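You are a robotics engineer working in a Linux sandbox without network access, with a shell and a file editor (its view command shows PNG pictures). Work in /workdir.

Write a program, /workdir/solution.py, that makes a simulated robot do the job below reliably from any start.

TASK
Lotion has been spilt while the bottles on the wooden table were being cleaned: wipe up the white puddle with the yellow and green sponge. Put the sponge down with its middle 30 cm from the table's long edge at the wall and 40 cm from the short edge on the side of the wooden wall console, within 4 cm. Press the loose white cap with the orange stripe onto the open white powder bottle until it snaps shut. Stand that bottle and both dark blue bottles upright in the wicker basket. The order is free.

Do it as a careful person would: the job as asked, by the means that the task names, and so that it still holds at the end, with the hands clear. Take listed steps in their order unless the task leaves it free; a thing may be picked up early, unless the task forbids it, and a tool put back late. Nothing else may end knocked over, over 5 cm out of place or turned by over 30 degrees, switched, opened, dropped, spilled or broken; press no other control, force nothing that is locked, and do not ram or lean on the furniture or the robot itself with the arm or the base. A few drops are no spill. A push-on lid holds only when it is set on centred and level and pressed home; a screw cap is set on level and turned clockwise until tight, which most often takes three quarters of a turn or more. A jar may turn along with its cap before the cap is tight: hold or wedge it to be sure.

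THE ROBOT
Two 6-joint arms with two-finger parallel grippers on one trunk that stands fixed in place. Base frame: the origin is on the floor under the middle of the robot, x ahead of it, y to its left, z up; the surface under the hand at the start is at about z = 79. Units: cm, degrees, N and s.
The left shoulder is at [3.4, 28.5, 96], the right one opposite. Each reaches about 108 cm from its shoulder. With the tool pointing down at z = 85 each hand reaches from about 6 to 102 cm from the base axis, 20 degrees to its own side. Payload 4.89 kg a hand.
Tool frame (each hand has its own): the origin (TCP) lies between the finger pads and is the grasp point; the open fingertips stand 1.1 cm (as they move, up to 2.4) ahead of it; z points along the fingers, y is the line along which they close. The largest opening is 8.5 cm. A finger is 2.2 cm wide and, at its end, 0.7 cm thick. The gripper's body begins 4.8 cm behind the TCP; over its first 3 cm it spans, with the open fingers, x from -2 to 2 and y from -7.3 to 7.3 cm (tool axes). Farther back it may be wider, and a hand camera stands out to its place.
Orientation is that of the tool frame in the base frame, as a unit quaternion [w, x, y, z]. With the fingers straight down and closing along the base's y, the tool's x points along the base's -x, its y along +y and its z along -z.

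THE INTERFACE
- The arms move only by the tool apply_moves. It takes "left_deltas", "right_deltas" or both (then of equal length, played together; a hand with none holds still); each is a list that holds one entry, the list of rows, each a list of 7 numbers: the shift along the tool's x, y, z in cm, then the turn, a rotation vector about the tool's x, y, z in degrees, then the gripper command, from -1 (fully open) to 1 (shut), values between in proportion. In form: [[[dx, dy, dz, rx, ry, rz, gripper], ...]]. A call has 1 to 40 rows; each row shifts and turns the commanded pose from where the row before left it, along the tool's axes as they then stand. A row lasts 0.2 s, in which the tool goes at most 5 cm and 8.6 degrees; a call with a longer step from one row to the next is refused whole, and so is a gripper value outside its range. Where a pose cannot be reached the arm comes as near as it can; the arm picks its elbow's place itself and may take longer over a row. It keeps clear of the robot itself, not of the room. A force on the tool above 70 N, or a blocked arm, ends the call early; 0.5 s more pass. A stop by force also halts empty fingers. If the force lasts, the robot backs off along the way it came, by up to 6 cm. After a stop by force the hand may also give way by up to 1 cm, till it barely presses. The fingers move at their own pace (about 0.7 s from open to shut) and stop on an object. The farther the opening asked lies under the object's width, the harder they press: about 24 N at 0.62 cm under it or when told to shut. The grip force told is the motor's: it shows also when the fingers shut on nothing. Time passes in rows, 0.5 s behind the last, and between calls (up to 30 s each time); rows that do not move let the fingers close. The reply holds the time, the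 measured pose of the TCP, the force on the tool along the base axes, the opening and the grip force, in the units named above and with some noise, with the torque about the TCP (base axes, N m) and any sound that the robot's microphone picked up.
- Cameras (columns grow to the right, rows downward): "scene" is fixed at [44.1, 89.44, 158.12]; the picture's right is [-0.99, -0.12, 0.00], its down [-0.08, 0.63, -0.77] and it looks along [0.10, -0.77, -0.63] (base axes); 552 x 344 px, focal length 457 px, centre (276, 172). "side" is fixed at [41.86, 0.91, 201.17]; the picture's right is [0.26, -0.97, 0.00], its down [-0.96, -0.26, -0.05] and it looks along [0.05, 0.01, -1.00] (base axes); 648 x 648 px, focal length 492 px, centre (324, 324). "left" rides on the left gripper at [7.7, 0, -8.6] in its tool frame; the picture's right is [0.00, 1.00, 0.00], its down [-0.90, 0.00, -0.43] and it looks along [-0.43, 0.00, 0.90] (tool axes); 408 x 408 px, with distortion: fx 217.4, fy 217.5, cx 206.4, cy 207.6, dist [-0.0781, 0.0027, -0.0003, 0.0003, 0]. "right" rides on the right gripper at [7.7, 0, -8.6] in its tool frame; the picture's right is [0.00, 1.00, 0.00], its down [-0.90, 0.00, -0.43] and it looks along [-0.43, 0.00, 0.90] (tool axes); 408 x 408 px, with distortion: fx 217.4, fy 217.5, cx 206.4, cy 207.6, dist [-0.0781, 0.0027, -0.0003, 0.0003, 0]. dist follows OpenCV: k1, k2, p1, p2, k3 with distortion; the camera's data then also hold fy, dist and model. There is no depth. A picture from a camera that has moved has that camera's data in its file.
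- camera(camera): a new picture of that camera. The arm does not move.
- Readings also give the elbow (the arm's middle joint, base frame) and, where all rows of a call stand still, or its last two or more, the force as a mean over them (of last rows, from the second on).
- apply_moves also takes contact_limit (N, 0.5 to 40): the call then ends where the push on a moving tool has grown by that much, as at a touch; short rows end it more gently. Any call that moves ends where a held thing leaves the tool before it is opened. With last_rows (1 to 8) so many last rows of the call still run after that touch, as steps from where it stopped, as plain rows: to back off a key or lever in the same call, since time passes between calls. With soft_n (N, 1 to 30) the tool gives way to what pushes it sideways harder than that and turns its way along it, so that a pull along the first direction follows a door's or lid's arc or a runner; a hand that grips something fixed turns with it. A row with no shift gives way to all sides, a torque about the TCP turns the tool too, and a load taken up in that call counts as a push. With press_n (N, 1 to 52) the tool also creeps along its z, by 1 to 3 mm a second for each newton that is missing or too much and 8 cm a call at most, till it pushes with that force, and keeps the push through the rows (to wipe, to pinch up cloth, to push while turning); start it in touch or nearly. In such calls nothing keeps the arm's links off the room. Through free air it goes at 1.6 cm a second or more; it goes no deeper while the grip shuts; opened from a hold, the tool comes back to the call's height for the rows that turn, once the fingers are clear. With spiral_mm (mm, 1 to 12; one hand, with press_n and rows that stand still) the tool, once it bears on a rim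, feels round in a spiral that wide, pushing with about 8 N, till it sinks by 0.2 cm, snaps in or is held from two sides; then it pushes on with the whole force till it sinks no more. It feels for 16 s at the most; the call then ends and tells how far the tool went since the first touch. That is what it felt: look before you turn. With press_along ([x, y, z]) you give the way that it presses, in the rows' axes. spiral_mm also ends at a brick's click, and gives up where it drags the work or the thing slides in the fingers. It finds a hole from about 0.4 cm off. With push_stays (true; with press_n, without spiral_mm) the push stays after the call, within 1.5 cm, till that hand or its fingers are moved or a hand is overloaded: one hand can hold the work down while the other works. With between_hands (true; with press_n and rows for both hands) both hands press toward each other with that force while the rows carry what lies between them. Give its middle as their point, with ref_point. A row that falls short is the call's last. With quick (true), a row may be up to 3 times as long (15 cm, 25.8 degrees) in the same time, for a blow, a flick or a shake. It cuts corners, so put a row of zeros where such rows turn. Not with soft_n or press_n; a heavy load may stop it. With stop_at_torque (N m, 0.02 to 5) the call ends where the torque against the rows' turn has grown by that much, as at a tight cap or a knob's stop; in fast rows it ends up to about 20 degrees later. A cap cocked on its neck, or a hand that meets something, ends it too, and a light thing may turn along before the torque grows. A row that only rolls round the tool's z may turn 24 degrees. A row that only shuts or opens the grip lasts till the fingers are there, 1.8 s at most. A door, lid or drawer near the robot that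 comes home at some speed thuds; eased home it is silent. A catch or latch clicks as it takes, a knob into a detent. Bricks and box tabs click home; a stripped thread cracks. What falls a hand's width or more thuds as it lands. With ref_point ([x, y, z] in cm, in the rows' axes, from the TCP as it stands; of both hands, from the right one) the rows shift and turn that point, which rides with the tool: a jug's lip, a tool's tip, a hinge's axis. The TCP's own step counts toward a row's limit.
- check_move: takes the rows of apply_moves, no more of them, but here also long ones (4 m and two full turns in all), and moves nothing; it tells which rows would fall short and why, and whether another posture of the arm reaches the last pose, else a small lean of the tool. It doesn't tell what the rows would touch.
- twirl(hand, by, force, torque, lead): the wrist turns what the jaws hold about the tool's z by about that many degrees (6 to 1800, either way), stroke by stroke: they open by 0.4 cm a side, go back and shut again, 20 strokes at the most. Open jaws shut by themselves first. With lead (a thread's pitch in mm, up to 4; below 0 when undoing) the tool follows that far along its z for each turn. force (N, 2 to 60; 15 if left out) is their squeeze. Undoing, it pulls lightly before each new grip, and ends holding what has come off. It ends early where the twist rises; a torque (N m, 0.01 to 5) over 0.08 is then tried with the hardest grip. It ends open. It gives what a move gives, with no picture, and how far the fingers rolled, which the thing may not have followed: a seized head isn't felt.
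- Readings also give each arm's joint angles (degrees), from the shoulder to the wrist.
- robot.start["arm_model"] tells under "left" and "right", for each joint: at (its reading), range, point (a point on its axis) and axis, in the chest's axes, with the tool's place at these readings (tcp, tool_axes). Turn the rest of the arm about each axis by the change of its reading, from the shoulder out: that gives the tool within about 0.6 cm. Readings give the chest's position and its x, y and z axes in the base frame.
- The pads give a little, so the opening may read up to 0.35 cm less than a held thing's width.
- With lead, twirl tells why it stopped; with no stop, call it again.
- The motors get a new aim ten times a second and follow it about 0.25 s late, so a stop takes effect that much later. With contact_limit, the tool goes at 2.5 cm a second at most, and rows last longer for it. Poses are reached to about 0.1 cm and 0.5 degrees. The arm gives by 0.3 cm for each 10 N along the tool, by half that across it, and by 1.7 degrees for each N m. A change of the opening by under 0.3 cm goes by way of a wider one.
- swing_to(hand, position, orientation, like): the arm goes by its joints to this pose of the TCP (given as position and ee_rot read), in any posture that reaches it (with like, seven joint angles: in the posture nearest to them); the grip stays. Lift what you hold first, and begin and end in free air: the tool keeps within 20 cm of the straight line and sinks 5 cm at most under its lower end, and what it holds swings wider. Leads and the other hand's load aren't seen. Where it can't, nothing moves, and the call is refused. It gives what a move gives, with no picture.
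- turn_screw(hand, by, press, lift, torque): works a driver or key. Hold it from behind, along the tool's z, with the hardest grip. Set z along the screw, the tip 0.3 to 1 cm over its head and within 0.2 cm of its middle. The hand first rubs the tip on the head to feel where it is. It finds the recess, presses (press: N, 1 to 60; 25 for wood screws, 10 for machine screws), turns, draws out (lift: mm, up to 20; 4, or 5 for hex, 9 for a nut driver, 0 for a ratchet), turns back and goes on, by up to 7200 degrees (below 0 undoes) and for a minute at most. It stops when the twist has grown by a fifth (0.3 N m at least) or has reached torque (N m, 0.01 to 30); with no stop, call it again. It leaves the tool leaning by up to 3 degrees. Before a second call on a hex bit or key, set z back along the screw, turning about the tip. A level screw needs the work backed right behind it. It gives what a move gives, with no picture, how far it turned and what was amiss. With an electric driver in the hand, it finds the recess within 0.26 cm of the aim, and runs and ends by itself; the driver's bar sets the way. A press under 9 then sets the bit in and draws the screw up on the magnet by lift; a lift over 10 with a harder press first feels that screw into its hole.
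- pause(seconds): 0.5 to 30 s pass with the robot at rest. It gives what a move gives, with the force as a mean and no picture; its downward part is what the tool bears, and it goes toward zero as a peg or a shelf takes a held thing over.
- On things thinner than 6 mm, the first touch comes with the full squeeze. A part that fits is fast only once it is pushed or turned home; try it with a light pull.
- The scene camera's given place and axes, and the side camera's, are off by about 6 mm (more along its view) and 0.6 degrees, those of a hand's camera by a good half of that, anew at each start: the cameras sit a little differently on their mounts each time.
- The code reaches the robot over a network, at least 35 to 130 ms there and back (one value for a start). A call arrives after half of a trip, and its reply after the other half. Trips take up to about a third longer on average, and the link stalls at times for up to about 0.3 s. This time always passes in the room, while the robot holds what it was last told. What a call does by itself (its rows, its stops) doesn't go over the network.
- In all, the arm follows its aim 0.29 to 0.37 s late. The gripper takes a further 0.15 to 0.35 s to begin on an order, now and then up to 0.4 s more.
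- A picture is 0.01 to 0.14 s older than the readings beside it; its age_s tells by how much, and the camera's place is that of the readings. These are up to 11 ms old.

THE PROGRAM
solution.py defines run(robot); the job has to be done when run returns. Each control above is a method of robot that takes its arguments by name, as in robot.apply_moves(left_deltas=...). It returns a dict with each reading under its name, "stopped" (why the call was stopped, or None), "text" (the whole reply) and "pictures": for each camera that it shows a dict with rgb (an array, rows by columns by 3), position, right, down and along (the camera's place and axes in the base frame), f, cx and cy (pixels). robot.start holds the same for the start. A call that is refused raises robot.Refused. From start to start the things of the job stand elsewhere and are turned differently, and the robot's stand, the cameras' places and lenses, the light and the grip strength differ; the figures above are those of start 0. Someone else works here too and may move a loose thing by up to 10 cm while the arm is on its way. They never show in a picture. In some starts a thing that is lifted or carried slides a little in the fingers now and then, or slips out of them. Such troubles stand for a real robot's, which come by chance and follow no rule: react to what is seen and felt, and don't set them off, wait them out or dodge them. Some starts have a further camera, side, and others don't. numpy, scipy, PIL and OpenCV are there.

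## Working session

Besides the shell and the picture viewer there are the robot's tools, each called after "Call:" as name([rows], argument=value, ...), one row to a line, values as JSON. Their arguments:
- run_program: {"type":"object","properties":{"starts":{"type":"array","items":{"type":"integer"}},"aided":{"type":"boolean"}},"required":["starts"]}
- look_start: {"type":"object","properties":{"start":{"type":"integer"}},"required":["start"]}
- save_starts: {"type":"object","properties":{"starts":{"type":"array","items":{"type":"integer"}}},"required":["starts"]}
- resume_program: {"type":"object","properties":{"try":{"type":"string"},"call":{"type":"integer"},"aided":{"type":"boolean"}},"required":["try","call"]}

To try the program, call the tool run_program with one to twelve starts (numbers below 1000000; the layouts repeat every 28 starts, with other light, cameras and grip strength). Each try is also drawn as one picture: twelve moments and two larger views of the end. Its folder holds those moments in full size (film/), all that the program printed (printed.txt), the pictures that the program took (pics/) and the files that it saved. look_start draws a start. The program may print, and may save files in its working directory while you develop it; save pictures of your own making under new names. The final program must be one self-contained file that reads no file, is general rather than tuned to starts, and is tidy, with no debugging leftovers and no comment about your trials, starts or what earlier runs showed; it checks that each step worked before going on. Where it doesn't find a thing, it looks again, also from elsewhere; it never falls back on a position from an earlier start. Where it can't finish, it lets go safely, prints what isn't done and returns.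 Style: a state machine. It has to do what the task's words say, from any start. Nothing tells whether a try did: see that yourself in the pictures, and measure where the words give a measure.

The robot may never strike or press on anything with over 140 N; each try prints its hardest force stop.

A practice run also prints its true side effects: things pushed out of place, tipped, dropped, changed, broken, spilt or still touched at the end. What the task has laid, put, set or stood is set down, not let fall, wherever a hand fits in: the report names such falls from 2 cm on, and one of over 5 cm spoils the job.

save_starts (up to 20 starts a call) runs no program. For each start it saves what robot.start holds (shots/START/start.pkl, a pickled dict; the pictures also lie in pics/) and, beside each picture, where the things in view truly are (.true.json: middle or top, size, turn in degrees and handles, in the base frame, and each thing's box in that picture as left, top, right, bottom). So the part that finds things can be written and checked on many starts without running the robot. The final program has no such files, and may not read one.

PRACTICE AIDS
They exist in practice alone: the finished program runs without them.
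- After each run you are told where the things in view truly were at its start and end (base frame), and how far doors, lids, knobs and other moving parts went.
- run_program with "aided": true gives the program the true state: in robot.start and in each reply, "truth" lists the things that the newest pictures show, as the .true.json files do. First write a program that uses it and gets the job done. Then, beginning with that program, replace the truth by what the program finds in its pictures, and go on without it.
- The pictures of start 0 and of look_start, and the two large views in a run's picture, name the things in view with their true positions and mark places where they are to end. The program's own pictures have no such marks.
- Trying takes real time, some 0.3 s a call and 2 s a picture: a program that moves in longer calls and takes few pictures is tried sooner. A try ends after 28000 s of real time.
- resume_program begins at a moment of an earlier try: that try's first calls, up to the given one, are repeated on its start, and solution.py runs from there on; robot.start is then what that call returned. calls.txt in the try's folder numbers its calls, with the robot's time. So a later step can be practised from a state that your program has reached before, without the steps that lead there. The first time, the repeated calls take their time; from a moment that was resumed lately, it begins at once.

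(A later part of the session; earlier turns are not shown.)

```bash
cd /workdir/dev; cat src/50_fit.py src/75_eyes.py
```

```text
# ------------------------------------------------------------------ finding things in pictures

Edges = namedtuple("Edges", "points normals offsets found sigma")
Rating = namedtuple("Rating", "thing share count")
NOT_FOUND = Rating(None, 0.0, 0)
BLUR = 1.5
FIT_ROUNDS = ((2.2, 4), (1.8, 3), (1.2, 2), (0.8, 1.5), (0.6, 1), (0.6, 1))
ON_GROUND = np.array([3.0, 3.0, 0, 0, 0, 25.0])
PROPPED = np.array([3.0, 3.0, 2.0, 15.0, 15.0, 25.0])
IN_HAND = np.array([1.0, 0.2, 1.0, 1.0, 7.0, 8.0])
HAND_MOUNT_ERROR = np.array([0.33, 0.33, 0.45, 0.35, 0.35, 0.35])
FIXED_MOUNT_ERROR = np.array([0.6, 0.6, 1.2, 0.6, 0.6, 0.6])


def outline(view, thing):
    """Points on the thing's outline in this view: their places, pixels and outward normals."""
    parts, samples = thing.parts(), []
    for part in parts:
        pixels, depth = view.project(part)
        if depth.min() < 2:
            continue
        hull = cv2.convexHull(pixels.astype(np.float32), returnPoints=False)[:, 0]
        hull = np.append(hull, hull[0])
        sides = np.diff(pixels[hull], axis=0)
        lengths = np.linalg.norm(sides, axis=1) + 1e-9
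        ends = np.cumsum(lengths)
        along = np.arange(1.0, ends[-1], np.clip(ends[-1] / 70, 3.0, 10.0))
        side = np.searchsorted(ends, along)
        share = (1 - (ends[side] - along) / lengths[side])[:, None]
        near, far = (1 - share) / depth[hull[side], None], share / depth[hull[side + 1], None]
        samples.append(np.hstack([(near * part[hull[side]] + far * part[hull[side + 1]]) / (near + far),
                                  pixels[hull[side]] + share * sides[side],
                                  sides[side, ::-1] * [1, -1] / lengths[side, None]]))
    samples = np.vstack(samples + [np.zeros((0, 7))])
    keep = view.at(view.colours, samples[:, 3:5]) != UNSEEN
    if len(parts) > 1 and keep.any():
        keep &= ~view.at(view.silhouette(parts), samples[:, 3:5] + 2.0 * samples[:, 5:])
    return samples[keep, :3], samples[keep, 3:5], samples[keep, 5:]


def hidden(view, points, others, colour=None):
    """Which points lie behind one of these things, or in front of one that has this colour too."""
    rays = view.pose[:3, 3] - points
    rays /= np.linalg.norm(rays, axis=1, keepdims=True)
    out = np.zeros(len(points), bool)
    for thing in others:
        first = -36 if colour and COLOURS[colour][0] in COLOURS[thing.shape.colour] else 1.5
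        to_middle = thing.middle - points
        ahead = np.maximum((to_middle * rays).sum(1), first)
        close = np.linalg.norm(to_middle - ahead[:, None] * rays, axis=1) < np.linalg.norm(thing.shape.half) + 1
        if close.any():
            steps = points[close, None] + rays[close, None] * np.arange(first, 36, 1.2)[:, None]
            out[close] |= thing.distance(steps).min(1) < 0.6
    return out


def edges(view, thing, world, others, reach, held=False):
    """How far out (in pixels) the edge of the thing's colour lies from each point of its outline."""
    points, pixels, normals = outline(view, thing)
    match = view.match(thing.shape.colour, world.table, held)
    keep = (view.at(match, pixels + 2.5 * normals) != 0) & (view.at(match, pixels - 2.5 * normals) != 0)
    keep[keep] = ~hidden(view, points[keep], others, thing.shape.colour)
    if not keep.any():
        return None
    points, pixels, normals = points[keep], pixels[keep], normals[keep]
    scale = view.focal / view.project(points)[1]
    span = int(np.clip(reach * np.median(scale), 3, 26))
    t = np.arange(-span - 2.5, span + 3)
    profile = view.at(match, pixels[:, None] + normals[:, None] * t[:, None])
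    window = np.lib.stride_tricks.sliding_window_view(profile, 6, axis=1)
    step = window @ np.array([1, 1, 1, -1, -1, -1]) * (window != 0).all(2)
    best = np.argmax(step - np.abs(np.arange(-span, span + 1)) * (1.5 / span), 1)
    found, offsets = step[np.arange(len(best)), best] >= 4, (best - span).astype(float)

    t = np.arange(-3, 3.1, 0.5)
    across = (pixels[:, None] + normals[:, None] * (offsets[:, None] + t)[..., None]).astype(np.float32)
    slope = np.linalg.norm(np.diff(cv2.remap(view.rgb, across, None, cv2.INTER_LINEAR).astype(float), axis=1), axis=2)
    weight = np.maximum(slope - 0.4 * slope.max(1, keepdims=True), 1e-6)
    offsets += weight @ (t[1:] - 0.25) / weight.sum(1)
    return Edges(points, normals, offsets, found, np.hypot(0.6, thing.shape.slack * scale))


def slopes(view, thing, seen):
    """How the outline moves with a twist of the thing about its middle and with one of the camera."""
    rotation = view.pose[:3, :3]
    local = (seen.points - view.pose[:3, 3]) @ rotation
    push = np.append(seen.normals, -(seen.normals * local[:, :2]).sum(1, keepdims=True) / local[:, 2:], 1)
    push *= view.focal / local[:, 2:]
    turned = push @ rotation.T
    return (np.hstack([turned, np.radians(np.cross(seen.points - thing.middle, turned))]),
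            -np.hstack([push, np.radians(np.cross(local, push))]))


def weights(seen, looseness):
    """Robust weights; neighbours on an outline err alike, so a view counts as a few points only."""
    sigma = seen.sigma * looseness
    return seen.found / (sigma ** 2 * (1 + (seen.offsets / (2 * sigma)) ** 2) ** 2) * min(1.0, 20 / len(sigma))


def twisted(thing, twist):
    rotation = rotation_of(twist[3:])
    middle = thing.middle
    return Thing(thing.shape, frame(rotation, middle + twist[:3] - rotation @ middle) @ thing.pose)


def fit(thing, views, world, others, spread=ON_GROUND, axes=np.eye(3), held=False):
    """Move the thing, within the spread given along and about the axes, till it fits the pictures.

    Each picture may also show the thing a little fatter or thinner, as blur does.
    """
    basis = np.kron(np.eye(2), axes) * spread
    total = np.zeros(6)
    for reach, looseness in FIT_ROUNDS:
        matrix, vector, useful = np.eye(6 + len(views)), np.append(-total, np.zeros(len(views))), []
        for k, view in enumerate(views):
            seen = edges(view, thing, world, others, reach, held)
            if seen is not None:
                rows = np.zeros((len(seen.found), len(vector)))
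                rows[:, :6], rows[:, 6 + k] = slopes(view, thing, seen)[0] @ basis, BLUR
                weighted = rows.T * weights(seen, looseness * (1 if view.by_hand else 1.5))
                matrix, vector = matrix + weighted @ rows, vector + weighted @ seen.offsets
                useful.append(view)
        step = np.linalg.solve(matrix, vector)[:6]
        thing, total, views = twisted(thing, basis @ step), total + step, useful
    return thing


def rate(thing, views, world, others, held=False):
    """The thing with the share of its visible outline that the pictures bear out, and how much is visible."""
    good = count = 0
    for view in views:
        seen = edges(view, thing, world, others, 0.8, held)
        if seen is not None:
            offsets = seen.offsets - np.clip(np.median(seen.offsets * seen.found), -BLUR / 2, BLUR / 2)
            good += (seen.found & (np.abs(offsets) < seen.sigma * (2.5 if view.by_hand else 3.5))).sum()
            count += len(seen.found)
    return Rating(thing, good / (count + 5), count)


def marked(cap, views, others):
    """How clearly the stripe or the socket shows on top, where this pose has them; an upright cap has neither."""
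    marks = CAP_MARKS[CAP_MARKS[:, 3] @ cap.pose[2, :3] > 0.3]
    if not len(marks):
        return 0.0
    points, contrasts = apply(cap.pose, marks[:, :3]), []
    for view in views:
        pixels = view.project(points)[0].astype(np.float32)
        shown = (view.lookup(view.colours, points) != UNSEEN).all(1) & ~hidden(view, points[:, 0], others)
        if angle_between(UP, (view.pose[:3, 3] - cap.middle) / np.linalg.norm(view.pose[:3, 3] - cap.middle)) < 45:
            blue = cv2.remap(view.rgb, pixels, None, cv2.INTER_LINEAR)[shown, :, 2] + 4.0
            contrasts += np.clip(np.log(blue[:, 1:].mean(1) / blue[:, 0]) - 0.06, -0.2, 0.2).tolist()
    return sum(contrasts) / (len(contrasts) + 5)


def missing(thing, views, world, others, held=False):
    """Whether the pictures show mostly other colours where the thing should be."""
    core = thing.middle + 0.6 * (apply(thing.pose, thing.shape.skin[::3]) - thing.middle)
    votes = np.concatenate([view.lookup(view.match(thing.shape.colour, world.table, held), core)
                            * ~hidden(view, core, others) for view in views])
    return (votes < 0).sum() > (votes > 0).sum() + 0.15 * len(core)


def calibrate(sightings, mounts, world):
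    """Fit the cameras' mounts and the things together; sightings are (name, views) of things at rest."""
    cameras = list(mounts)
    size = 6 * len(cameras) + 4 * len(sightings)
    for reach, looseness in FIT_ROUNDS:
        matrix, vector = np.eye(size) * 1e-2, np.zeros(size)
        for k, camera in enumerate(cameras):
            block, error = slice(6 * k, 6 * k + 6), HAND_MOUNT_ERROR if camera in HANDS else FIXED_MOUNT_ERROR
            matrix[block, block], vector[block] = np.diag(error ** -2), -mounts[camera] / error ** 2
        for k, (name, views) in enumerate(sightings):
            thing, first = world.things[name], 6 * len(cameras) + 4 * k
            for view in views:
                seen = edges(view, thing, world, world.others(name), reach * (1 if view.by_hand else 1.8))
                if seen is not None:
                    by_thing, by_camera = slopes(view, thing, seen)
                    rows = np.zeros((len(by_thing), size))
                    rows[:, 6 * cameras.index(view.name) + np.arange(6)] = by_camera
                    rows[:, first:first + 3], rows[:, first + 3] = by_thing[:, [0, 1, 5]], 1
                    weighted = rows.T * weights(seen, looseness)
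                    matrix, vector = matrix + weighted @ rows, vector + weighted @ seen.offsets
        step = np.linalg.solve(matrix, vector)
        for k, camera in enumerate(cameras):
            mounts[camera] += step[6 * k:6 * k + 6]
        for (name, views), (x, y, yaw, _) in zip(sightings, step[6 * len(cameras):].reshape(-1, 4)):
            world.things[name] = twisted(world.things[name], np.array([x, y, 0, 0, 0, yaw]))
            for view in views:
                view.remount()


def likely_places(shape, views, world, others, rests, near):
    """Guesses (place, yaw, rest) at which the shape's colour fills its room, the most likely first."""
    corners = world.table.outline()
    low, high = corners.min(0) - 3, corners.max(0) + 3
    if near is not None:
        low, high = np.maximum(low, near - 16), np.minimum(high, near + 16)
    top = max(apply(resting(shape, 0, 0, 0, rest), shape.corners)[:, 2].max() for rest in rests)
    grid = level_grid(low, high, 1.0, np.arange(TABLE_Z + 1, top + 2.5, 2.0))
    votes, voters = np.zeros(grid.shape[:3], np.float32), np.ones(grid.shape[:3], np.float32)
    for view in views:
        match = view.match(shape.colour, world.table)
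        taken = view.silhouette([part for thing in others if thing.shape is not BASKET for part in thing.parts()], 2)
        vote = np.select([view.colours == WOOD, taken, match > 0, view.colours == WICKER], [-1, 0, 1, 0], 0.4 * match)
        vote = view.lookup(vote, grid)
        votes += vote
        voters += vote != 0
    evidence, guesses = votes / voters, []
    size = int(np.linalg.norm(shape.half)) + 3
    kernel_grid = level_grid((-size, -size), (size + 1, size + 1), 1.0, grid[:, 0, 0, 2])
    for rest in rests:
        for yaw in range(0, 360 if rest[1] % 180 else 180, 15):
            distance = shape.distance(Thing(shape, resting(shape, 0, 0, yaw, rest)).local(kernel_grid))
            inside, shell = distance < 0, (distance > 1) & (distance < 2.6)
            score = sum(cv2.filter2D(layer, -1, (core / inside.sum()).astype(np.float32))
                        - cv2.filter2D(np.maximum(layer, 0), -1, (rim / shell.sum()).astype(np.float32))
                        for layer, core, rim in zip(evidence, inside, shell) if rim.any())
            for i, j in np.argwhere((score == ndimage.maximum_filter(score, 7)) & (score > 0.08)):
                guesses.append((score[i, j], grid[0, i, j], yaw, rest))
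    return [guess[1:] for guess in sorted(guesses, key=lambda guess: -guess[0])]


def search(shape, views, world, others, rests=(UPRIGHT,), near=None):
    """The rating of the best-fitting pose of a shape; anywhere on the table, or near a point."""
    best, tried = NOT_FOUND, []
    for point, yaw, rest in likely_places(shape, views, world, others, rests, near):
        if len(tried) >= 4 + 3 * len(rests) or best.share > 0.88:
            break
        period = 360 if rest[1] % 180 else 180
        if any(rest == r and np.linalg.norm(point - p) < 4 and abs(wrap(yaw - y, period)) < 50 for p, y, r in tried):
            continue
        tried.append((point, yaw, rest))
        pose = resting(shape, *point[:2], yaw, rest, TABLE_Z if shape is BASKET else world.ground(point))
        thing = fit(Thing(shape, pose), views, world, others, PROPPED if rest in LEANING else ON_GROUND)
        apart = all(BASKET in (shape, other.shape) or other.distance(thing.middle[None])[0] > 0.5 for other in others)
        if apart and (rest not in LEANING or thing.lean > TIPPING):
            best = max(best, rate(thing, views, world, others), key=lambda rating: rating.share)
    return best


def turn_over(cap, views, world, others):
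    """The cap's outline is much the same whichever side is up, so its marks decide how it rests."""
    ways, ground = [], world.ground(cap.middle)
    for rest, change in ((UPRIGHT, 0), (INVERTED, 0), (FLAT, 0), (FLAT, 180)):
        way = fit(Thing(CAP, resting(CAP, *cap.middle[:2], cap.yaw + change, rest, ground)), views, world, others)
        rating = rate(way, views, world, others)
        ways.append(rating._replace(share=rating.share + marked(way, views, others)))
    return max(ways, key=lambda rating: rating.share)


def find_traces(view, world, middle, radius):
    """On a grid round the middle: where the wood is paler than nearby, what is in view, and the grid itself."""
    grid = level_grid(middle - radius - 6, middle + radius + 6, SPILL_STEP)[0]
    covered = view.carried | view.silhouette([part for thing in world.others() for part in thing.parts()], 5)
    clear = view.lookup(grown((view.colours != UNSEEN) & ~covered, -3), grid) & (world.table.inset(grid) > 1.5)
    for rise in np.linspace(0, 0.25, 8):
        clear &= world.clutter_distance(grid + rise * (view.pose[:3, 3] - grid) + 0.6 * UP) > 1
    clear = grown(clear, -2)
    picture = cv2.remap(cv2.GaussianBlur(view.rgb, (0, 0), 0.7), view.project(grid)[0].astype(np.float32), None,
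                        cv2.INTER_LINEAR)
    wood = clear & (view.lookup(view.colours, grid) == WOOD)
    usual = np.where(wood[..., None], picture, np.median(picture[wood], 0) if wood.any() else 0).astype(np.uint8)
    gain = np.log((picture + 4.0) / (cv2.medianBlur(usual, 61) + 4.0))
    clear &= (np.linalg.norm(grid - middle, axis=-1) < radius) & wood.any()
    pale = (gain[..., 2] > 0.3) & (gain[..., 2] - gain[..., 0] > 0.22) & (gain[..., 1] > -0.05) & clear
    return grown(grown(pale, -1), 1), clear, grid.astype(float)


def find_table(views):
    """The table, from the wood that the hand cameras see at its height; None if too little is seen."""
    step = 0.5
    grid = level_grid((0, -110), (140, 130), step)[0]
    labels = np.array([view.lookup(view.colours, grid) for view in views if view.by_hand])
    wood = (labels == WOOD).sum(0)
    regions, count = ndimage.label(grown(grown(2 * wood > np.maximum((labels != UNSEEN).sum(0), 1), -3), 3))
    if not count:
        return None
    top = grid[regions == 1 + np.argmax(np.bincount(regions.ravel())[1:])]
    rotation = turn(2, wrap(cv2.minAreaRect(np.ascontiguousarray(top[:, :2]))[2], 90))
    local = top @ rotation
    far, right = np.percentile(local[:, 0], 99.8) + step / 2, np.percentile(local[:, 1], 0.2) - step / 2
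    if abs(far - local[:, 0].min() - TABLE_SIZE[0]) > 4 or local[:, 1].max() - right < 0.75 * TABLE_SIZE[1]:
        return None
    return Table(frame(rotation, rotation @ [far - TABLE_SIZE[0] / 2, right + TABLE_SIZE[1] / 2, TABLE_Z]))


def map_clutter(views, world):
    """Note the room taken by things without a shape: where the cameras do not see through to the wood."""
    corners = world.table.outline()
    grid = level_grid(corners.min(0) - 6, corners.max(0) + 6, 1.0, TABLE_Z + np.arange(TALLEST + 6))
    through, seen = np.zeros((2,) + grid.shape[:3], np.uint8)
    known = [part for thing in world.others() for part in thing.parts()]
    for view in views:
        in_sight = (view.colours != UNSEEN) & ~view.silhouette(known, 2)
        seen += view.lookup(in_sight, grid)
        through[0] += view.lookup(in_sight & (view.colours == WOOD), grid[0])
        through[1:] += view.lookup(in_sight & grown(np.isin(view.colours, (WOOD, LEAF)), -1), grid[1:])
    blocked = (through == 0) | (grid[..., 2] < TABLE_Z + 5) & (2 * through < seen)
    foot = blocked[0] & (seen[0] >= 2) & (world.table.inset(grid[0]) > 1.5)
    for thing in world.things.values():
        foot &= thing.shape.distance(thing.local(grid[0] * [1, 1, 0] + thing.middle * UP)) > 2.5
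    for drop in world.spill[::4]:
        foot &= np.linalg.norm(grid[0] - drop, axis=-1) > 2
    solid = np.logical_and.accumulate(blocked) & grown(grown(foot, -1), 1)
    solid[TALLEST:] = False
    world.clutter = (ndimage.distance_transform_edt(~solid) - 0.7).transpose(1, 2, 0).astype(np.float32)
    world.clutter_origin = grid[0, 0, 0].astype(float)


def find_puddle(views, world):
    """Points of the largest patch that lies flat and white on the open wood."""
    corners = world.table.outline()
    grid = level_grid(corners.min(0), corners.max(0), 2 * SPILL_STEP)[0]
    labels = np.array([view.lookup(view.colours, grid) for view in views])
    white = (labels == WHITE).sum(0)
    covered = (white >= 2) & (3 * white > (labels != UNSEEN).sum(0)) & (3 * (labels == WOOD).sum(0) < white)
    covered &= world.table.inset(grid) > 2
    regions, count = ndimage.label(covered)
    bare = 2 * (labels == WOOD).sum(0) > (labels != UNSEEN).sum(0)
    best = np.zeros((0, 3))
    for region in (regions == k for k in range(1, count + 1)):
        points = grid[region].astype(float)
        if len(points) <= len(best) or bare[grown(region, 6) & ~grown(region, 3)].mean() < 0.6:
            continue
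        raised = np.concatenate([view.lookup(view.colours, points + 3.5 * UP) for view in views])
        apart = all(thing.distance(points + UP).min() > 0.5 for thing in world.things.values())
        if apart and (raised == WOOD).sum() > 0.15 * (raised != UNSEEN).sum():
            best = points
    return (best[:, None] + SPILL_STEP * np.array([[-1, -1, 0], [-1, 1, 0], [1, -1, 0], [1, 1, 0]]) / 2).reshape(-1, 3)


# ------------------------------------------------------------------ seeing

WANTED = {"basket": BASKET, "blue bottle": BLUE, "other blue bottle": BLUE, "powder bottle": POWDER,
          "green bottle": GREEN, "cap": CAP, "sponge": SPONGE}
TIPPED = (FLAT, EDGE, *LEANING)
FALLEN = {BLUE: TIPPED, POWDER: TIPPED, CAPPED: TIPPED, GREEN: (FLAT,), CAP: (FLAT, EDGE), SPONGE: (FLAT,)}
GOOD_FIT = 0.62

# The left hand camera's place, azimuth and tilt for the views of a survey.
HIGH_VIEWS = (((40, 27, 137), 0, -12), ((64, 22, 132), 0, 8), ((75, 20, 124), -60, -5), ((79, 48, 128), -90, 0))
LOW_VIEWS = (((44, 74, 114), -80, 35),)


def viewpoint(hand, place, azimuth, tilt):
    """Tool pose that puts the left hand's camera at this place, or the right one's at its mirror image."""
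    pose = tool_pose(np.array(place) * [1, SIDE[hand], 1], azimuth * SIDE[hand], tilt)
    return pose @ frame(np.eye(3), -CAMERA_IN_TOOL)


class Eyes:
    """Takes pictures and keeps the world in step with them."""

    def __init__(self, robot, world, body):
        self.robot, self.world, self.body = robot, world, body
        self.fixed = [camera for camera in robot.start["pictures"] if camera not in HANDS]
        world.fixed_cameras = [robot.start["pictures"][camera]["position"] for camera in self.fixed]
        self.mounts = {camera: np.zeros(6) for camera in (*HANDS, *self.fixed)}
        self.gains = {camera: white_balance(robot.start["pictures"][camera]["rgb"]) for camera in self.mounts}
        self.shapes = dict(WANTED)
        self.calibrated = False

    def snap(self, *cameras):
        body, views = self.body, []
        carried = [self.world.things[body.load.name]] if body.load else []
        for camera in cameras:
            picture = self.robot.camera(camera=camera)["pictures"][camera]
            views.append(View(camera, picture, self.mounts[camera], self.gains[camera], body.tools, body.gaps, carried))
        return views

    def look(self, hand):
        """Fresh pictures from the hand and the fixed cameras, with the world brought up to date."""
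        views = self.snap(*self.fixed, hand)
        self.update(views)
        return views

    def update(self, views):
        """Follow the things that are no longer where they were; one that cannot be followed is a Trouble."""
        world, load = self.world, self.body.load
        for name in [name for name in world.things if name not in world.lost and not (load and name == load.name)]:
            thing, others = world.things[name], world.others(name)
            rating = rate(thing, views, world, others)
            if rating.count < 25 or rating.share >= GOOD_FIT:
                continue
            found = search(thing.shape, views, world, others, near=thing.middle) if thing.upright else NOT_FOUND
            if found.share >= max(GOOD_FIT, rating.share + 0.15) and found.count >= 25:
                world.things[name] = found.thing
            elif missing(thing, views, world, others):
                world.lost.add(name)
                raise Trouble("the %s is not where it was" % name)

    def sharpen(self, name, views):
        """Refine a thing at rest on close pictures, and rate it there."""
        world, thing, others = self.world, self.world.things[name], self.world.others(name)
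        spread = ON_GROUND if abs(wrap(thing.lean, 90)) < 0.1 else PROPPED
        world.things[name] = fit(thing, views, world, others, spread / 4)
        return rate(world.things[name], views, world, others)

    def check_load(self, views):
        """Find how the load sits in the fingers now; it may have slid down, or swung round the pads."""
        body, world = self.body, self.world
        tool, thing, others = body.tools[body.hand], world.things[body.load.name], world.others(body.load.name)
        best = (-1.0, thing)
        for swing, drop in itertools.product((0, 20, -20, 40, -40, 60, -60), (0, 1.5, 3)):
            pose = raised(tool @ frame(turn(1, swing), 0) @ body.load.hold, -drop)
            across = np.cross(tool[:3, 1], pose[:3, 2])
            axes = np.stack([across / np.linalg.norm(across), tool[:3, 1], pose[:3, 2]], 1)
            found = fit(Thing(thing.shape, pose), views, world, others, IN_HAND, axes, held=True)
            merit = rate(found, views, world, others, held=True).share - 0.12 * bool(swing or drop)
            best = max(best, (merit, found), key=lambda pair: pair[0])
            if best[0] > 0.72:
                break
        body.hold(body.hand, body.load._replace(hold=inverse(tool) @ best[1].pose))
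        return best[0]

    def tour(self, viewpoints, shift):
        """Pictures from those of the viewpoints that each hand can reach; the hands end parked."""
        body, views = self.body, []
        for hand in HANDS:
            for place, azimuth, tilt in viewpoints:
                pose = viewpoint(hand, place + shift, azimuth, tilt)
                if body.planner.slack(hand, pose[None])[0] > 0 and body.planner.route(hand, pose) is not None:
                    body.travel(hand, pose)
                    views += self.snap(hand)
            body.park(hand)
        return views

    def survey(self, round_number):
        """Look over the whole table from many sides, each round from other places, and find everything anew."""
        shift = np.array([[0, 0, 0], [-4, 9, 3], [-3, -7, -2]][round_number % 3])
        for hand in HANDS:
            self.body.set_gap(hand, OPEN)
            self.body.park(hand)
        views = self.tour(HIGH_VIEWS, shift)
        if not self.calibrated:
            self.sketch(views)
        views += self.tour(LOW_VIEWS, shift * UP)
        latest = self.snap(*HANDS, *self.fixed)
        if not self.calibrated:
            self.tune(views + latest)
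        latest = [view for view in latest if view.by_hand or view.name in self.fixed]
        self.interpret(views + latest)
        self.update(latest)

    def sketch(self, views):
        """A first model of the table, good enough to move about in."""
        table = find_table(views)
        if table is None:
            raise Trouble("the table was not found")
        self.world.table = table
        self.find_all(views, 0.4, fallen=False)
        map_clutter(views, self.world)

    def tune(self, views):
        """Work out how the cameras sit on their mounts; a fixed one that disagrees is not used."""
        world = self.world
        calibrate([(name, views) for name in world.things], self.mounts, world)
        for camera in list(self.fixed):
            own = [view for view in views if view.name == camera]
            ratings = [rate(thing, own, world, world.others(name)) for name, thing in world.things.items()]
            if sum(r.share * r.count for r in ratings) < 0.5 * sum(r.count for r in ratings):
                self.fixed.remove(camera)
        for view in views:
            view.masks.clear()
        world.table = find_table(views) or world.table
        self.calibrated = True

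    def interpret(self, views):
        self.find_all(views, GOOD_FIT, fallen=True)
        self.check_cap(views)
        puddle = find_puddle(views, self.world)
        if len(puddle) * SPILL_STEP ** 2 > 2:
            self.world.spill = puddle
        map_clutter(views, self.world)

    def find_all(self, views, least, fallen):
        """Keep the things that the pictures bear out well, and search the whole table for the others."""
        world = self.world
        world.lost.clear()
        for name, thing in list(world.things.items()):
            if rate(thing, views, world, world.others(name)).share < GOOD_FIT or name == "cap":
                del world.things[name]
        for name, shape in self.shapes.items():
            others, thing = world.others(name), world.things.pop(name, None)
            best = rate(thing, views, world, others) if thing else NOT_FOUND
            if best.share < 0.8:
                found = search(shape, views, world, others)
                best = found if found.share > best.share else best
            if best.share < 0.8 and fallen and shape in FALLEN:
                found = search(shape, views, world, others, FALLEN[shape])
                best = found if found.share > best.share + (0.05 if shape is CAP else 0.12) else best
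            if fallen and shape is CAP and best.thing and abs(best.thing.pose[2, 0]) < 0.5:
                best = turn_over(best.thing, views, world, others)
            if best.share >= least:
                world.things[name] = best.thing

    def check_cap(self, views):
        """See whether the cap is on the bottle; one that sits there without having snapped is still to be pressed."""
        world, name = self.world, "powder bottle"
        if name not in world.things:
            return
        pose, others = world.things[name].pose, world.others(name, "cap")
        bare, capped = (rate(Thing(shape, pose), views, world, others).share for shape in (POWDER, CAPPED))
        if self.shapes[name] is CAPPED and bare > capped + 0.04:
            self.shapes.update({name: POWDER, "cap": CAP})
            world.things[name] = Thing(POWDER, pose)
            self.find_all(views, GOOD_FIT, fallen=True)
        elif self.shapes[name] is POWDER and capped > bare + 0.04:
            world.things["cap"] = Thing(CAP, seats(world.things[name])[0][0])
```

```bash
cd /workdir/dev; cat src/60_plan.py src/70_body.py
```

```text
# ------------------------------------------------------------------ planning

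Load = namedtuple("Load", "name shape hold")
Grasp = namedtuple("Grasp", "cost name hand pose width")
Plan = namedtuple("Plan", "cost grasp spot")
HAND_BALLS = np.array([[0, 0, -1, 5.5], [0, 0, -7, 7.5], [7.5, 0, -10, 3.5], [0, 0, -12, 5.5]])
APPROACH, LIFT, HEADROOM = 7.0, 3.0, 4.0
SLOTS = (0.0, -9.0, 9.0)
USUAL_COST = 3.5
ROW_SHIFT, ROW_TURN, ROW_JOINT = 4.4, 7.5, 11.0
NARROW, WIDE, ROUND = (0, 180), (90, 270), range(0, 360, 15)
LEANS = (0, 15, 30, 45, 55, 65, -20, -40, -55)

# Where to take each shape: the width between the fingers, then height, azimuths, tilts, how far the TCP
# stays back from the shape's axis, and a cost. The powder bottle is held on its shoulder's edge, since a
# pad that ends just under that edge hooks into it.
GRIPS = {
    BLUE: [(4.1, 17.5, NARROW, LEANS, 0.0, 0.0), (4.1, 18.4, ROUND, LEANS, 0.0, 0.5),
           (4.1, 18.2, ROUND, (55, 65, -55, -65), 0.8, 2.0), (7.7, 10.5, WIDE, (55, 65, -55, -65), 0.4, 5.0),
           (4.4, 10.5, NARROW, (55, 65, -55, -65), 1.0, 5.0)],
    POWDER: [(4.1, 12.2, np.add(NARROW, skew), LEANS, 0.0, abs(skew) / 12) for skew in (0, -12, 12, -24, 24)]
    + [(7.0, 12.2, WIDE, LEANS, 0.0, 2.5), (7.0, 8.0, WIDE, (55, 65, -55, -65), 0.4, 3.0),
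       (4.1, 8.0, NARROW, (55, 65, -55, -65), 1.0, 4.0)],
    CAP: [(4.1, 3.2, np.add(NARROW, skew), (0, 15, 30, -15, -30), 0.0, abs(skew) / 6) for skew in (0, -15, 15)]
    + [(7.0, 2.8, WIDE, (0, 15, 30, -15, -30), 0.0, 4.0), (7.0, 2.0, WIDE, (45, 135, -45, -135), 0.8, 0.0),
       (4.1, 2.4, NARROW, (45, -45), 1.0, 0.0)],
    SPONGE: [(6.4, 2.8, NARROW, (0, 15, 30, -15, -30), 0.0, 0.0), (6.4, 1.6, NARROW, (45, -45), 1.5, 0.0)],
}
GRIPS[CAPPED] = [(width, 13.4 if height > 10 else height, azimuths, tilts, back + more, cost + more)
                 for width, height, azimuths, tilts, back, cost in GRIPS[POWDER] for more in (0.0, 0.8)]


@functools.lru_cache(maxsize=None)
def grips(shape):
    """For each width of a grip on this shape, the tool poses in the shape's frame and their costs."""
    ways, level = {}, 1.0 if shape.height > 10 else 30.0
    for width, height, azimuths, tilts, back, cost in GRIPS[shape]:
        for azimuth, tilt in itertools.product(azimuths, tilts):
            ways.setdefault(width, []).append((backed(tool_pose(height * UP, azimuth, tilt), back),
                                               cost + level * (min(abs(tilt), 65) / 55) ** 2 + (tilt < 0)))
    return {width: [np.array(column) for column in zip(*rows)] for width, rows in ways.items()}


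def open_gap(width):
    """The opening with which the fingers come to a thing of this width, and leave it."""
    return min(width + 2.8, OPEN)


def shut_gap(shape, width):
    """The opening to ask for so as to hold a thing; the soft sponge is only squeezed a little."""
    return 0.67 * width if shape is SPONGE else 0.0


def backed(poses, distance):
    """Tool poses drawn back along their own z."""
    return poses @ frame(np.eye(3), [0, 0, -distance])


def raised(poses, height):
    return frame(np.eye(3), height * UP) @ poses


class Planner:
    """Finds grasps, places and paths that keep the arm clear of everything in the world."""

    def __init__(self, world, tools):
        self.world, self.tools = world, tools
        self.random = np.random.default_rng(0)
        self.failures = []

    def park(self, hand):
        """A pose as far out of the other arm's way as the arm can swing, with the table in the camera's view."""
        places = np.array([[52, 36, 134], [52, 42, 134], [56, 54, 130], [52, 64, 128], [45, 66, 124], [38, 70, 122]])
        poses = tool_pose(places * [1, SIDE[hand], 1], np.full(len(places), -40.0 * SIDE[hand]), 10.0)
        far_off = tool_pose([30.0, -80.0 * SIDE[hand], 120.0], 0.0)
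        room = np.minimum.accumulate(self.slack(hand, poses, other=far_off))
        return poses[np.flatnonzero(room >= min(room[0], 0.5))[-1]]

    def slack(self, hand, poses, gap=OPEN, load=None, target=None, skip=None, other=None, sag=0.0):
        """For each pose, the room (cm) beyond the least that is allowed; -inf where it is out of reach.

        The fingers may come close to the target and the load may touch it; the skipped thing does not count.
        The load needs room down to sag below it.
        Until the table is mapped, the fingers stay above the tallest things and the links above the basket.
        """
        _, good, links = solve_arm(hand, poses)
        out = np.full(len(poses), -np.inf)
        if not good.any():
            return out
        world, poses = self.world, poses[good]
        centres, radii = link_balls(links)
        centres = centres[good]
        fingers = apply(poses, gripper_points(round(gap, 1)))
        skip = (load.name if load else skip,)
        if world.clutter is None:
            off_front = np.maximum(centres[..., ::2] * [-1, 1] - [-FRONT_X, TABLE_Z + BASKET.height], 0)
            rooms = [fingers[..., 2] - TABLE_Z - TALLEST, np.linalg.norm(off_front, axis=-1) - radii - 0.5]
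        else:
            rooms = [np.minimum(world.distance(centres, skip, 12.0), world.table.distance(centres)) - radii - 1.0,
                     world.distance(fingers, skip + (target,)) - 0.6,
                     4 * (world.table.distance(fingers + (1.0 if load else 0.3) * UP) - 0.4)]
        if target is not None:
            rooms.append(4 * (world.things[target].distance(fingers) - 0.2))
        balls = HAND_BALLS
        if load:
            skin = apply(poses @ load.hold, load.shape.skin)
            rooms += [world.distance(skin, skip + (target,)) - 0.3, world.table.distance(skin + 3 * UP) - 0.3,
                      np.where(skin[..., 2] < TABLE_Z - 1, -1.0, 3.0)]
            if sag:
                rooms.append(world.distance(skin - sag * UP, skip + (target,)) - 0.3)
            axis = apply(load.hold, np.outer([0.2, 0.5, 0.8], UP) * load.shape.height)
            balls = np.vstack([balls, np.append(axis, np.full((3, 1), 4.5), 1)])
        own = apply(poses, balls[:, :3])
        apart = np.linalg.norm(own[:, :, None] - centres[:, None, :23], axis=-1) - balls[:, 3, None] - radii[:23]
        rooms.append(apart.min(2) - 1.0)
        idle = other_hand(hand)
        other = self.tools[idle] if other is None else other
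        their, their_radii = link_balls(solve_arm(idle, other[None])[2])
        their = np.vstack([their[0], apply(other, HAND_BALLS[:, :3]), *world.fixed_cameras])
        their_radii = np.concatenate([their_radii, HAND_BALLS[:, 3], np.ones(len(world.fixed_cameras))])
        apart = np.linalg.norm(np.concatenate([centres, own], 1)[:, :, None] - their, axis=-1)
        rooms.append((apart - their_radii).min(2) - np.append(radii, balls[:, 3]) - 3.0)
        out[good] = np.min([room.min(1) for room in rooms], 0)
        return out

    @staticmethod
    def strain(hand, poses):
        """A cost that grows toward the joints' limits and into the other arm's half of the table."""
        joints = solve_arm(hand, poses)[0]
        spare = np.minimum(joints - JOINT_LOW, JOINT_HIGH - joints)
        crossing = np.maximum(-SIDE[hand] * poses[:, 1, 3], 0) / 30
        return (np.maximum(1 - spare / 25, 0) ** 2).sum(1) * 2 + (joints[:, 5] / 200) ** 2 + crossing

    def sweep(self, hand, stages, cost, limit):
        """Rank candidates that each pass through several stages (poses, options of slack) of a move."""
        alive = np.ones(len(cost), bool)
        for poses, _ in stages:
            alive &= solve_arm(hand, poses)[1]
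        cost = cost + np.max([self.strain(hand, poses) for poses, _ in stages], 0)
        order, ranked = np.flatnonzero(alive)[np.argsort(cost[alive])], []
        other = self.park(other_hand(hand))
        for start in range(0, len(order), 40):
            batch, least = order[start:start + 40], 3.0
            for poses, options in stages:
                if len(batch):
                    least = np.minimum(least, self.slack(hand, poses[batch], other=other, **options))
                    batch, least = batch[least >= 0], least[least >= 0]
            ranked += [(cost[k] + 0.8 * max(2.2 - room, 0) ** 2, k) for k, room in zip(batch, np.atleast_1d(least))]
            if len(ranked) >= limit and sorted(ranked)[limit - 1][0] <= cost[order[start:start + 41][-1]] + 0.3:
                break
        return sorted(ranked)[:limit]

    def grasps(self, name, limit=12):
        """Ways to take a thing and lift it, the best first.

        A way costs more if the thing's weight would twist it in the fingers, or if one like it has failed.
        """
        thing, found = self.world.things[name], []
        heights = (0, LIFT, 8, BASKET.height + 2) if self.world.in_basket(thing) else (0, LIFT)
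        for width, (poses, cost) in grips(thing.shape).items():
            poses = thing.pose @ poses
            cost = cost + 0.8 * np.abs((np.cross(thing.middle - poses[:, :3, 3], UP) * poses[:, :3, 1]).sum(1))
            stages = [(backed(poses, share * APPROACH), dict(gap=open_gap(width), target=name))
                      for share in (0, 0.4, 1)]
            stages += [(raised(poses, height), dict(gap=width, skip=name)) for height in heights]
            for hand in HANDS:
                doubt = sum(1.5 + 4 * ((poses[:, :3, :3] * failed.pose[:3, :3]).sum((1, 2)) > 2.8)
                            for failed in self.failures if (failed.name, failed.hand) == (name, hand))
                found += [Grasp(total, name, hand, poses[k], width)
                          for total, k in self.sweep(hand, stages, cost + doubt, limit)]
        return sorted(found, key=lambda grasp: grasp.cost)

    def hover(self, shape, spot):
        """How high over its spot a load waits for the last look: clear of the basket's rim, if it is to go in."""
        inside = self.world.in_basket(Thing(shape, spot))
        return max(TABLE_Z + BASKET.height + 3.5 - spot[2, 3] if inside else 0, 4.0)

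    def placing(self, hand, load, width, spots):
        """The cost and tool pose of the best way to leave the load at one of the spots (poses, costs)."""
        if not len(spots[0]):
            return np.inf, None
        poses, hover = spots[0] @ inverse(load.hold), self.hover(load.shape, spots[0][0])
        onto = "powder bottle" if spots[0][0][2, 3] > TABLE_Z + SHOULDER - 1 else None
        stages = [(raised(poses, share * hover), dict(gap=width, load=load, target=onto))
                  for share in (0, 0.3, 0.65, 1)]
        stages += [(backed(poses, distance), dict(gap=open_gap(width), skip=load.name, target=onto))
                   for distance in (0, APPROACH)]
        ranked = self.sweep(hand, stages, spots[1], 1)
        return (ranked[0][0], poses[ranked[0][1]]) if ranked else (np.inf, None)

    def lookout(self, hand, load, gap, pose):
        """A pose over and beside the one for capping, from which the hand's camera sees past the cap."""
        poses = np.array([raised(pose, height) @ frame(np.eye(3), [-shift, 0, 0])
                          for shift in (6, 4, 2, 0) for height in (5, 8, 11, 4)])
        return poses[np.argmax(np.minimum(self.slack(hand, poses, gap, load), 1.0))]

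    def transfer(self, name, spots):
        """The best way to bring a thing to one of the spots: its whole cost, the grasp and the spot."""
        thing, best = self.world.things[name], Plan(np.inf, None, None)
        for grasp in self.grasps(name):
            if grasp.cost >= best.cost:
                break
            load = Load(name, thing.shape, inverse(grasp.pose) @ thing.pose)
            cost, pose = self.placing(grasp.hand, load, grasp.width, spots)
            if grasp.cost + cost < best.cost:
                best = Plan(grasp.cost + cost, grasp, pose @ load.hold)
        return best

    def packing(self, names):
        """How much harder than usual it is to stand these bottles in the basket, in the best order and slots."""
        best = np.inf if names else 0.0
        for name in names:
            for slot in free_slots(self.world, name):
                plan = self.transfer(name, basket_spots(self.world, name, slot))
                extra = max(plan.cost - USUAL_COST, 0)
                if extra < best:
                    with self.world.supposing(name, plan.spot):
                        best = min(best, extra + self.packing([other for other in names if other != name]))
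                if best == 0:
                    return best
        return best

    def stroke(self, hand, load, gap, patch):
        """Tool poses that wipe over these points in widening circles, or None if there is no room for that."""
        angles = np.arange(0.0, 1441, 30)
        spiral = np.minimum(angles / 230, 1)[:, None] * turn(2, angles)[:, :, 0]
        spots = sponge_spots((patch.min(0) + patch.max(0)) / 2)[0]
        overhang = [np.maximum(np.abs(apply(inverse(spot), patch)) - SPONGE.half, 0).max() for spot in spots]
        poses = spots @ inverse(load.hold)
        cost = overhang + np.array([gulf(self.tools[hand], pose)[1] for pose in poses]) / 120
        for radius in (2.0, 1.2):
            stages = [(frame(np.eye(3), shift) @ poses, dict(gap=gap, load=load))
                      for shift in (*(radius * spiral[-12::2]), 4 * UP)]
            for _, k in self.sweep(hand, stages, cost, 1):
                return frame(np.eye(3), radius * spiral) @ poses[k]
        return None

    def route(self, hand, goal, gap=OPEN, load=None, start=None, other=None):
        """Poses, one for each row, that lead to the goal through free air; None if no way is found."""
        start = self.tools[hand] if start is None else start
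        first, last = polar(hand, start), polar(hand, goal)
        last[3] = first[3] + wrap(last[3] - first[3])
        best = (np.inf, None)
        for count, corners in enumerate(self.detours(first, last)):
            if count >= 24 and best[1] is not None:
                break
            knots = np.vstack([np.linspace(a, b, int(stride(a, b) * 2.5) + 2)[:-1]
                               for a, b in zip(corners, corners[1:])] + [corners[-1]])
            poses = cartesian(hand, knots)
            joints, good, _ = solve_arm(hand, poses)
            gone = np.append(0, np.cumsum(np.maximum(stride(knots[:-1], knots[1:]),
                                                     np.abs(np.diff(joints, axis=0)).max(1) / ROW_JOINT)))
            if not (good[-1] and good[gone > 0.5].all()) or np.diff(gone).max() > 2.5 or gone[-1] >= best[0]:
                continue
            room = self.slack(hand, poses, gap, load, other=other, sag=HEADROOM)
            room[~good] = room[good][0]
            leaving = np.where(np.logical_and.accumulate(room < 0), min(room[0] - 0.4, 0), 0)
            if (room < np.minimum(leaving, room[-1] - 0.1 + gone[-1] - gone)).any():
                continue
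            cost = gone[-1] + len(corners) + 1.5 * np.trapezoid(np.maximum(3 - room, 0) ** 2, gone)
            if cost < best[0]:
                best = (cost, (knots, gone, room))
        return None if best[1] is None else cartesian(hand, paced(*best[1], 0.75 if load else 1.0))

    def detours(self, first, last):
        """Corner lists of paths to try: straight, over the top, and then by way of random places."""
        others = last - [0, 0, 0, 360 * np.sign(last[3] - first[3]), 0, 0]
        for end in (last, others):
            yield [first, end]
        for rise, radius, end in itertools.product((0, 6, 12, 19, 27), (110, 85), (last, others)):
            height = min(first[2], end[2]) + rise if rise else max(first[2], end[2])
            vias = [np.array([min(p[0], radius), p[1], max(p[2], height), *p[3:]]) for p in (first, end)]
            yield [first, *vias, end]
        for _ in range(500):
            end = last if self.random.random() < 0.7 else others
            vias = [p + [-self.random.uniform(0, 6), 0, self.random.uniform(0, 20), 0, 0, 0] for p in (first, end)]
            middle = first + (end - first) * self.random.random(6)
            middle[[0, 2]] = self.random.uniform(35, 85), self.random.uniform(100, 135)
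            yield [first, vias[0], middle, vias[1], end]


def polar(hand, pose):
    """A tool pose as radius and bearing from the arm's base, height, azimuth, tilt and roll."""
    offset = pose[:3, 3] - arm_base(hand)
    return np.array([np.hypot(*offset[:2]), heading(offset), pose[2, 3], *tool_angles(pose)])


def cartesian(hand, knots):
    radius, bearing, height, azimuth, tilt, roll = knots.T
    level = arm_base(hand)[:2] + radius[:, None] * turn(2, bearing)[:, :2, 0]
    return tool_pose(np.append(level, height[:, None], 1), azimuth, tilt, roll)


def stride(a, b):
    """How many rows at full pace lie between polar poses."""
    d = b - a
    shift = np.sqrt(d[..., 0] ** 2 + (np.radians(d[..., 1]) * np.maximum(a[..., 0], b[..., 0])) ** 2 + d[..., 2] ** 2)
    return np.maximum(shift / ROW_SHIFT, np.linalg.norm(d[..., 3:], axis=-1) / ROW_TURN)


def paced(knots, gone, room, top):
    """One knot for each row: slow at the ends, in corners and where there is little room."""
    keep = np.append(True, np.diff(gone) > 1e-6)
    knots, gone, room = knots[keep], gone[keep], room[keep]
    if len(knots) < 3:
        return knots[-1:]
    steps = np.diff(gone)
    ways = np.diff(knots, axis=0) * [1, 1.2, 1, 0.3, 0.4, 0.4]
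    ways /= np.linalg.norm(ways, axis=1, keepdims=True)
    pace = np.clip(0.3 + 0.15 * room, 0.25, top)
    pace[1:-1] = np.minimum(pace[1:-1], np.clip((ways[1:] * ways[:-1]).sum(1), 0.45, 1) ** 2)
    pace[[0, -1]] = 0.15
    pace = np.sqrt((pace ** 2 + 0.4 * np.abs(gone[:, None] - gone)).min(1))
    time = np.append(0, np.cumsum(2 * steps / (pace[1:] + pace[:-1])))
    ticks = np.linspace(0, time[-1], int(np.ceil(time[-1])) + 1)[1:]
    return np.stack([np.interp(ticks, time, column) for column in knots.T], 1)


def taken_slots(world, name):
    """Where along the basket the things other than this one stand in it."""
    return [world.things["basket"].local(thing.middle)[0] for thing in world.others(name) if world.in_basket(thing)]


def free_slots(world, name):
    return [slot for slot in SLOTS if all(abs(slot - taken) > 4 for taken in taken_slots(world, name))]


def basket_spots(world, name, slot):
    """Poses for a bottle standing in the basket, with costs that favour this slot and room for the others."""
    x, y, yaw = (g.ravel() for g in np.meshgrid([-9.5, -8, -4.5, -1.5, 0, 1.5, 4.5, 8, 9.5], [-2.5, 0, 2.5], ROUND))
    off = np.abs(x - slot)
    cost = np.where(off < 5, 0.5 * off, 20 + 0.1 * off) + 0.1 * np.abs(y) + 0.6 * np.cos(np.radians(yaw)) ** 2
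    if world.things[name].shape is not BLUE:
        cost += 0.1 * np.abs(x)
    for taken in taken_slots(world, name):
        cost += np.maximum(8.5 - np.abs(x - taken), 0)
    return world.things["basket"].pose @ frame(turn(2, yaw), np.stack([x, y, 0 * x + BASKET_FLOOR], 1)), cost


def table_spots(world, name, near, rest=UPRIGHT):
    """Poses for a thing on the open table, with costs that grow with the distance from a point."""
    shape, corners = world.things[name].shape, world.table.outline()
    places = level_grid(corners.min(0), corners.max(0), 4.0).reshape(-1, 3).astype(float)
    room = np.minimum(world.distance(places + 0.4 * UP, (name,), 14.0), world.table.inset(places))
    room = np.minimum(room, np.linalg.norm(places[:, None] - world.spill, axis=2).min(1, initial=20.0))
    cost = 0.04 * np.linalg.norm((places - near)[:, :2], axis=1) + 0.4 * np.maximum(13 - room, 0)
    cost[(room < 6) | np.array([world.ground(place) > TABLE_Z for place in places])] = np.inf
    chosen = [k for k in np.argsort(cost)[:40] if cost[k] < np.inf]
    poses = np.array([resting(shape, *places[k, :2], yaw, rest) for k in chosen for yaw in range(0, 360, 30)])
    poses = poses.reshape(-1, 4, 4)
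    return np.vstack([poses, poses @ frame(turn(2, 180), 0)]), np.tile(np.repeat(cost[chosen], 12), 2)


def sponge_spots(point, leeway=0.0):
    """Poses for the sponge flat on the table with its middle over this point or, at a cost, that far from it."""
    places = [point] + [point + leeway * flat(angle) for angle in range(0, 360, 45) if leeway]
    poses = np.array([resting(SPONGE, *place[:2], yaw) for place in places for yaw in ROUND])
    return poses, 4 * np.linalg.norm((poses[:, :3, 3] - point)[:, :2], axis=1)


def seats(bottle):
    """The two poses of the cap, home on this bottle."""
    return bottle.pose @ frame(turn(2, np.array([0.0, 180.0])), SHOULDER * UP), np.zeros(2)


# ------------------------------------------------------------------ moving

class Body:
    """Plays moves on the robot and keeps its latest readings."""

    def __init__(self, robot, world):
        self.robot, self.world = robot, world
        self.tools, self.gaps, self.sounds = {}, {}, []
        self.hand, self.load = None, None
        self.note(robot.start)
        self.aims, self.openings = dict(self.tools), dict(self.gaps)
        self.planner = Planner(world, self.tools)

    def note(self, reply):
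        self.reply = reply
        for hand in HANDS:
            rotation = Rotation.from_quat(np.roll(reply[hand + "_ee_rot"], -1)).as_matrix()
            self.tools[hand] = frame(rotation, reply[hand + "_position"])
            self.gaps[hand] = reply[hand + "_finger_gap"]
        self.sounds += re.findall("snap|pop|thud", str(reply.get("heard", "")))
        if self.load:
            self.hold(self.hand, self.load)

    def hold(self, hand, load):
        self.hand, self.load = hand, load
        self.world.things[load.name] = Thing(load.shape, self.tools[hand] @ load.hold)

    def load_of(self, hand):
        return self.load if hand == self.hand else None

    def force(self, hand):
        return np.array(self.reply.get(hand + "_mean force", self.reply[hand + "_force"]), float)

    def laden(self, hand):
        """Whether a bottle's weight hangs on the hand."""
        self.play(hand, [], still=3)
        return self.force(hand)[2] < -1.0

    def gripping(self):
        return self.gaps[self.hand] > 1.0 and self.reply[self.hand + "_grip_force"] > 1.5

    def play(self, hand, poses, still=0, **options):
        """Run through the poses, one a row; tells why the move stopped, or None."""
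        aims = [self.aims[hand], *poses]
        aims += aims[-1:] * still
        steps = [inverse(a) @ b for a, b in zip(aims, aims[1:])]
        grip = float(np.clip(1 - 2 * self.openings[hand] / OPEN, -1, 1))
        rows = np.array([[*step[:3, 3], *Rotation.from_matrix(step[:3, :3]).as_rotvec(True), grip] for step in steps])
        for part in np.array_split(np.arange(len(rows)), (len(rows) + 39) // 40):
            self.note(self.robot.apply_moves(**{hand + "_deltas": [rows[part].tolist()]}, **options))
            stopped = self.reply["stopped"]
            self.aims[hand] = self.tools[hand] if stopped or "press_n" in options else aims[part[-1] + 1]
            if self.load and not self.gripping():
                lost, self.load = self.load, None
                del self.world.things[lost.name]
                raise Dropped(lost.name)
            if stopped:
                return stopped
        return None

    def lines(self, hand, corners, pace=1.0, still=0, **options):
        """Go straight from corner to corner at that many cm a row."""
        poses = []
        for start, goal in zip([self.aims[hand], *corners], corners):
            shift = goal[:3, 3] - start[:3, 3]
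            spin = Rotation.from_matrix(start[:3, :3].T @ goal[:3, :3]).as_rotvec(True)
            count = int(max(np.linalg.norm(shift) / pace, np.linalg.norm(spin) / min(3 * pace, ROW_TURN))) + 1
            poses += [frame(start[:3, :3] @ rotation_of(spin * k / count), start[:3, 3] + shift * k / count)
                      for k in range(1, count + 1)]
        return self.play(hand, poses, still, **options)

    def line(self, hand, goal, pace=1.0, still=0, **options):
        return self.lines(hand, [goal], pace, still, **options)

    def settle(self, hand, goal, within):
        """Make up for the arm's give till the tool is that close to the goal."""
        for _ in range(4):
            distance, angle = gulf(self.tools[hand], goal)
            if distance < within and angle < 8 * within:
                return
            if distance > 4 or angle > 12:
                raise Trouble("the arm fell short")
            if self.line(hand, self.aims[hand] @ inverse(self.tools[hand]) @ goal, still=1, contact_limit=6):
                raise Trouble("the %s hand met something" % hand)

    def travel(self, hand, goal, within=0.7):
        """Go to the goal through free air, with whatever the hand holds."""
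        if (gulf(self.tools[hand], goal) < [0.5, 1.0]).all():
            return
        gap = max(self.gaps[hand], self.openings[hand])
        poses = self.planner.route(hand, goal, gap, self.load_of(hand), self.aims[hand])
        if poses is None:
            raise Trouble("no free way for the %s arm" % hand)
        if self.play(hand, poses, still=1):
            raise Trouble("the %s arm was stopped on its way" % hand)
        self.settle(hand, goal, within)

    def park(self, hand):
        self.travel(hand, self.planner.park(hand))

    def set_gap(self, hand, opening):
        """Open or shut the fingers with the arm at rest."""
        if abs(opening - self.openings[hand]) > 0.2:
            self.openings[hand] = opening
            self.play(hand, [], still=1)

    def let_go(self):
        """Open the fingers round the load, wider if its weight still hangs on them, and draw them off it."""
        hand, self.load = self.hand, None
        for opening in (open_gap(self.gaps[hand]), OPEN):
            self.set_gap(hand, opening)
            if not self.laden(hand):
                break
        self.line(hand, backed(self.aims[hand], APPROACH), 1.0)

    def lower(self):
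        """Leave the load on whatever is straight below it."""
        lowest = np.vstack(self.world.things[self.load.name].parts())[:, 2].min()
        self.line(self.hand, raised(self.aims[self.hand], TABLE_Z - 2 - lowest), 0.5, contact_limit=3.5)
        self.let_go()

    def back_off(self, hand):
        """Open the empty fingers and raise them off whatever is near."""
        self.set_gap(hand, OPEN)
        heights = np.arange(1.0, 11)
        way_up = np.array([raised(self.aims[hand], height) for height in heights])
        room = self.planner.slack(hand, np.vstack([self.aims[hand][None], way_up]))
        free = np.logical_and.accumulate(room[1:] > min(room[0], 0) - 0.5)
        if free.any():
            self.line(hand, way_up[free][-1])
```

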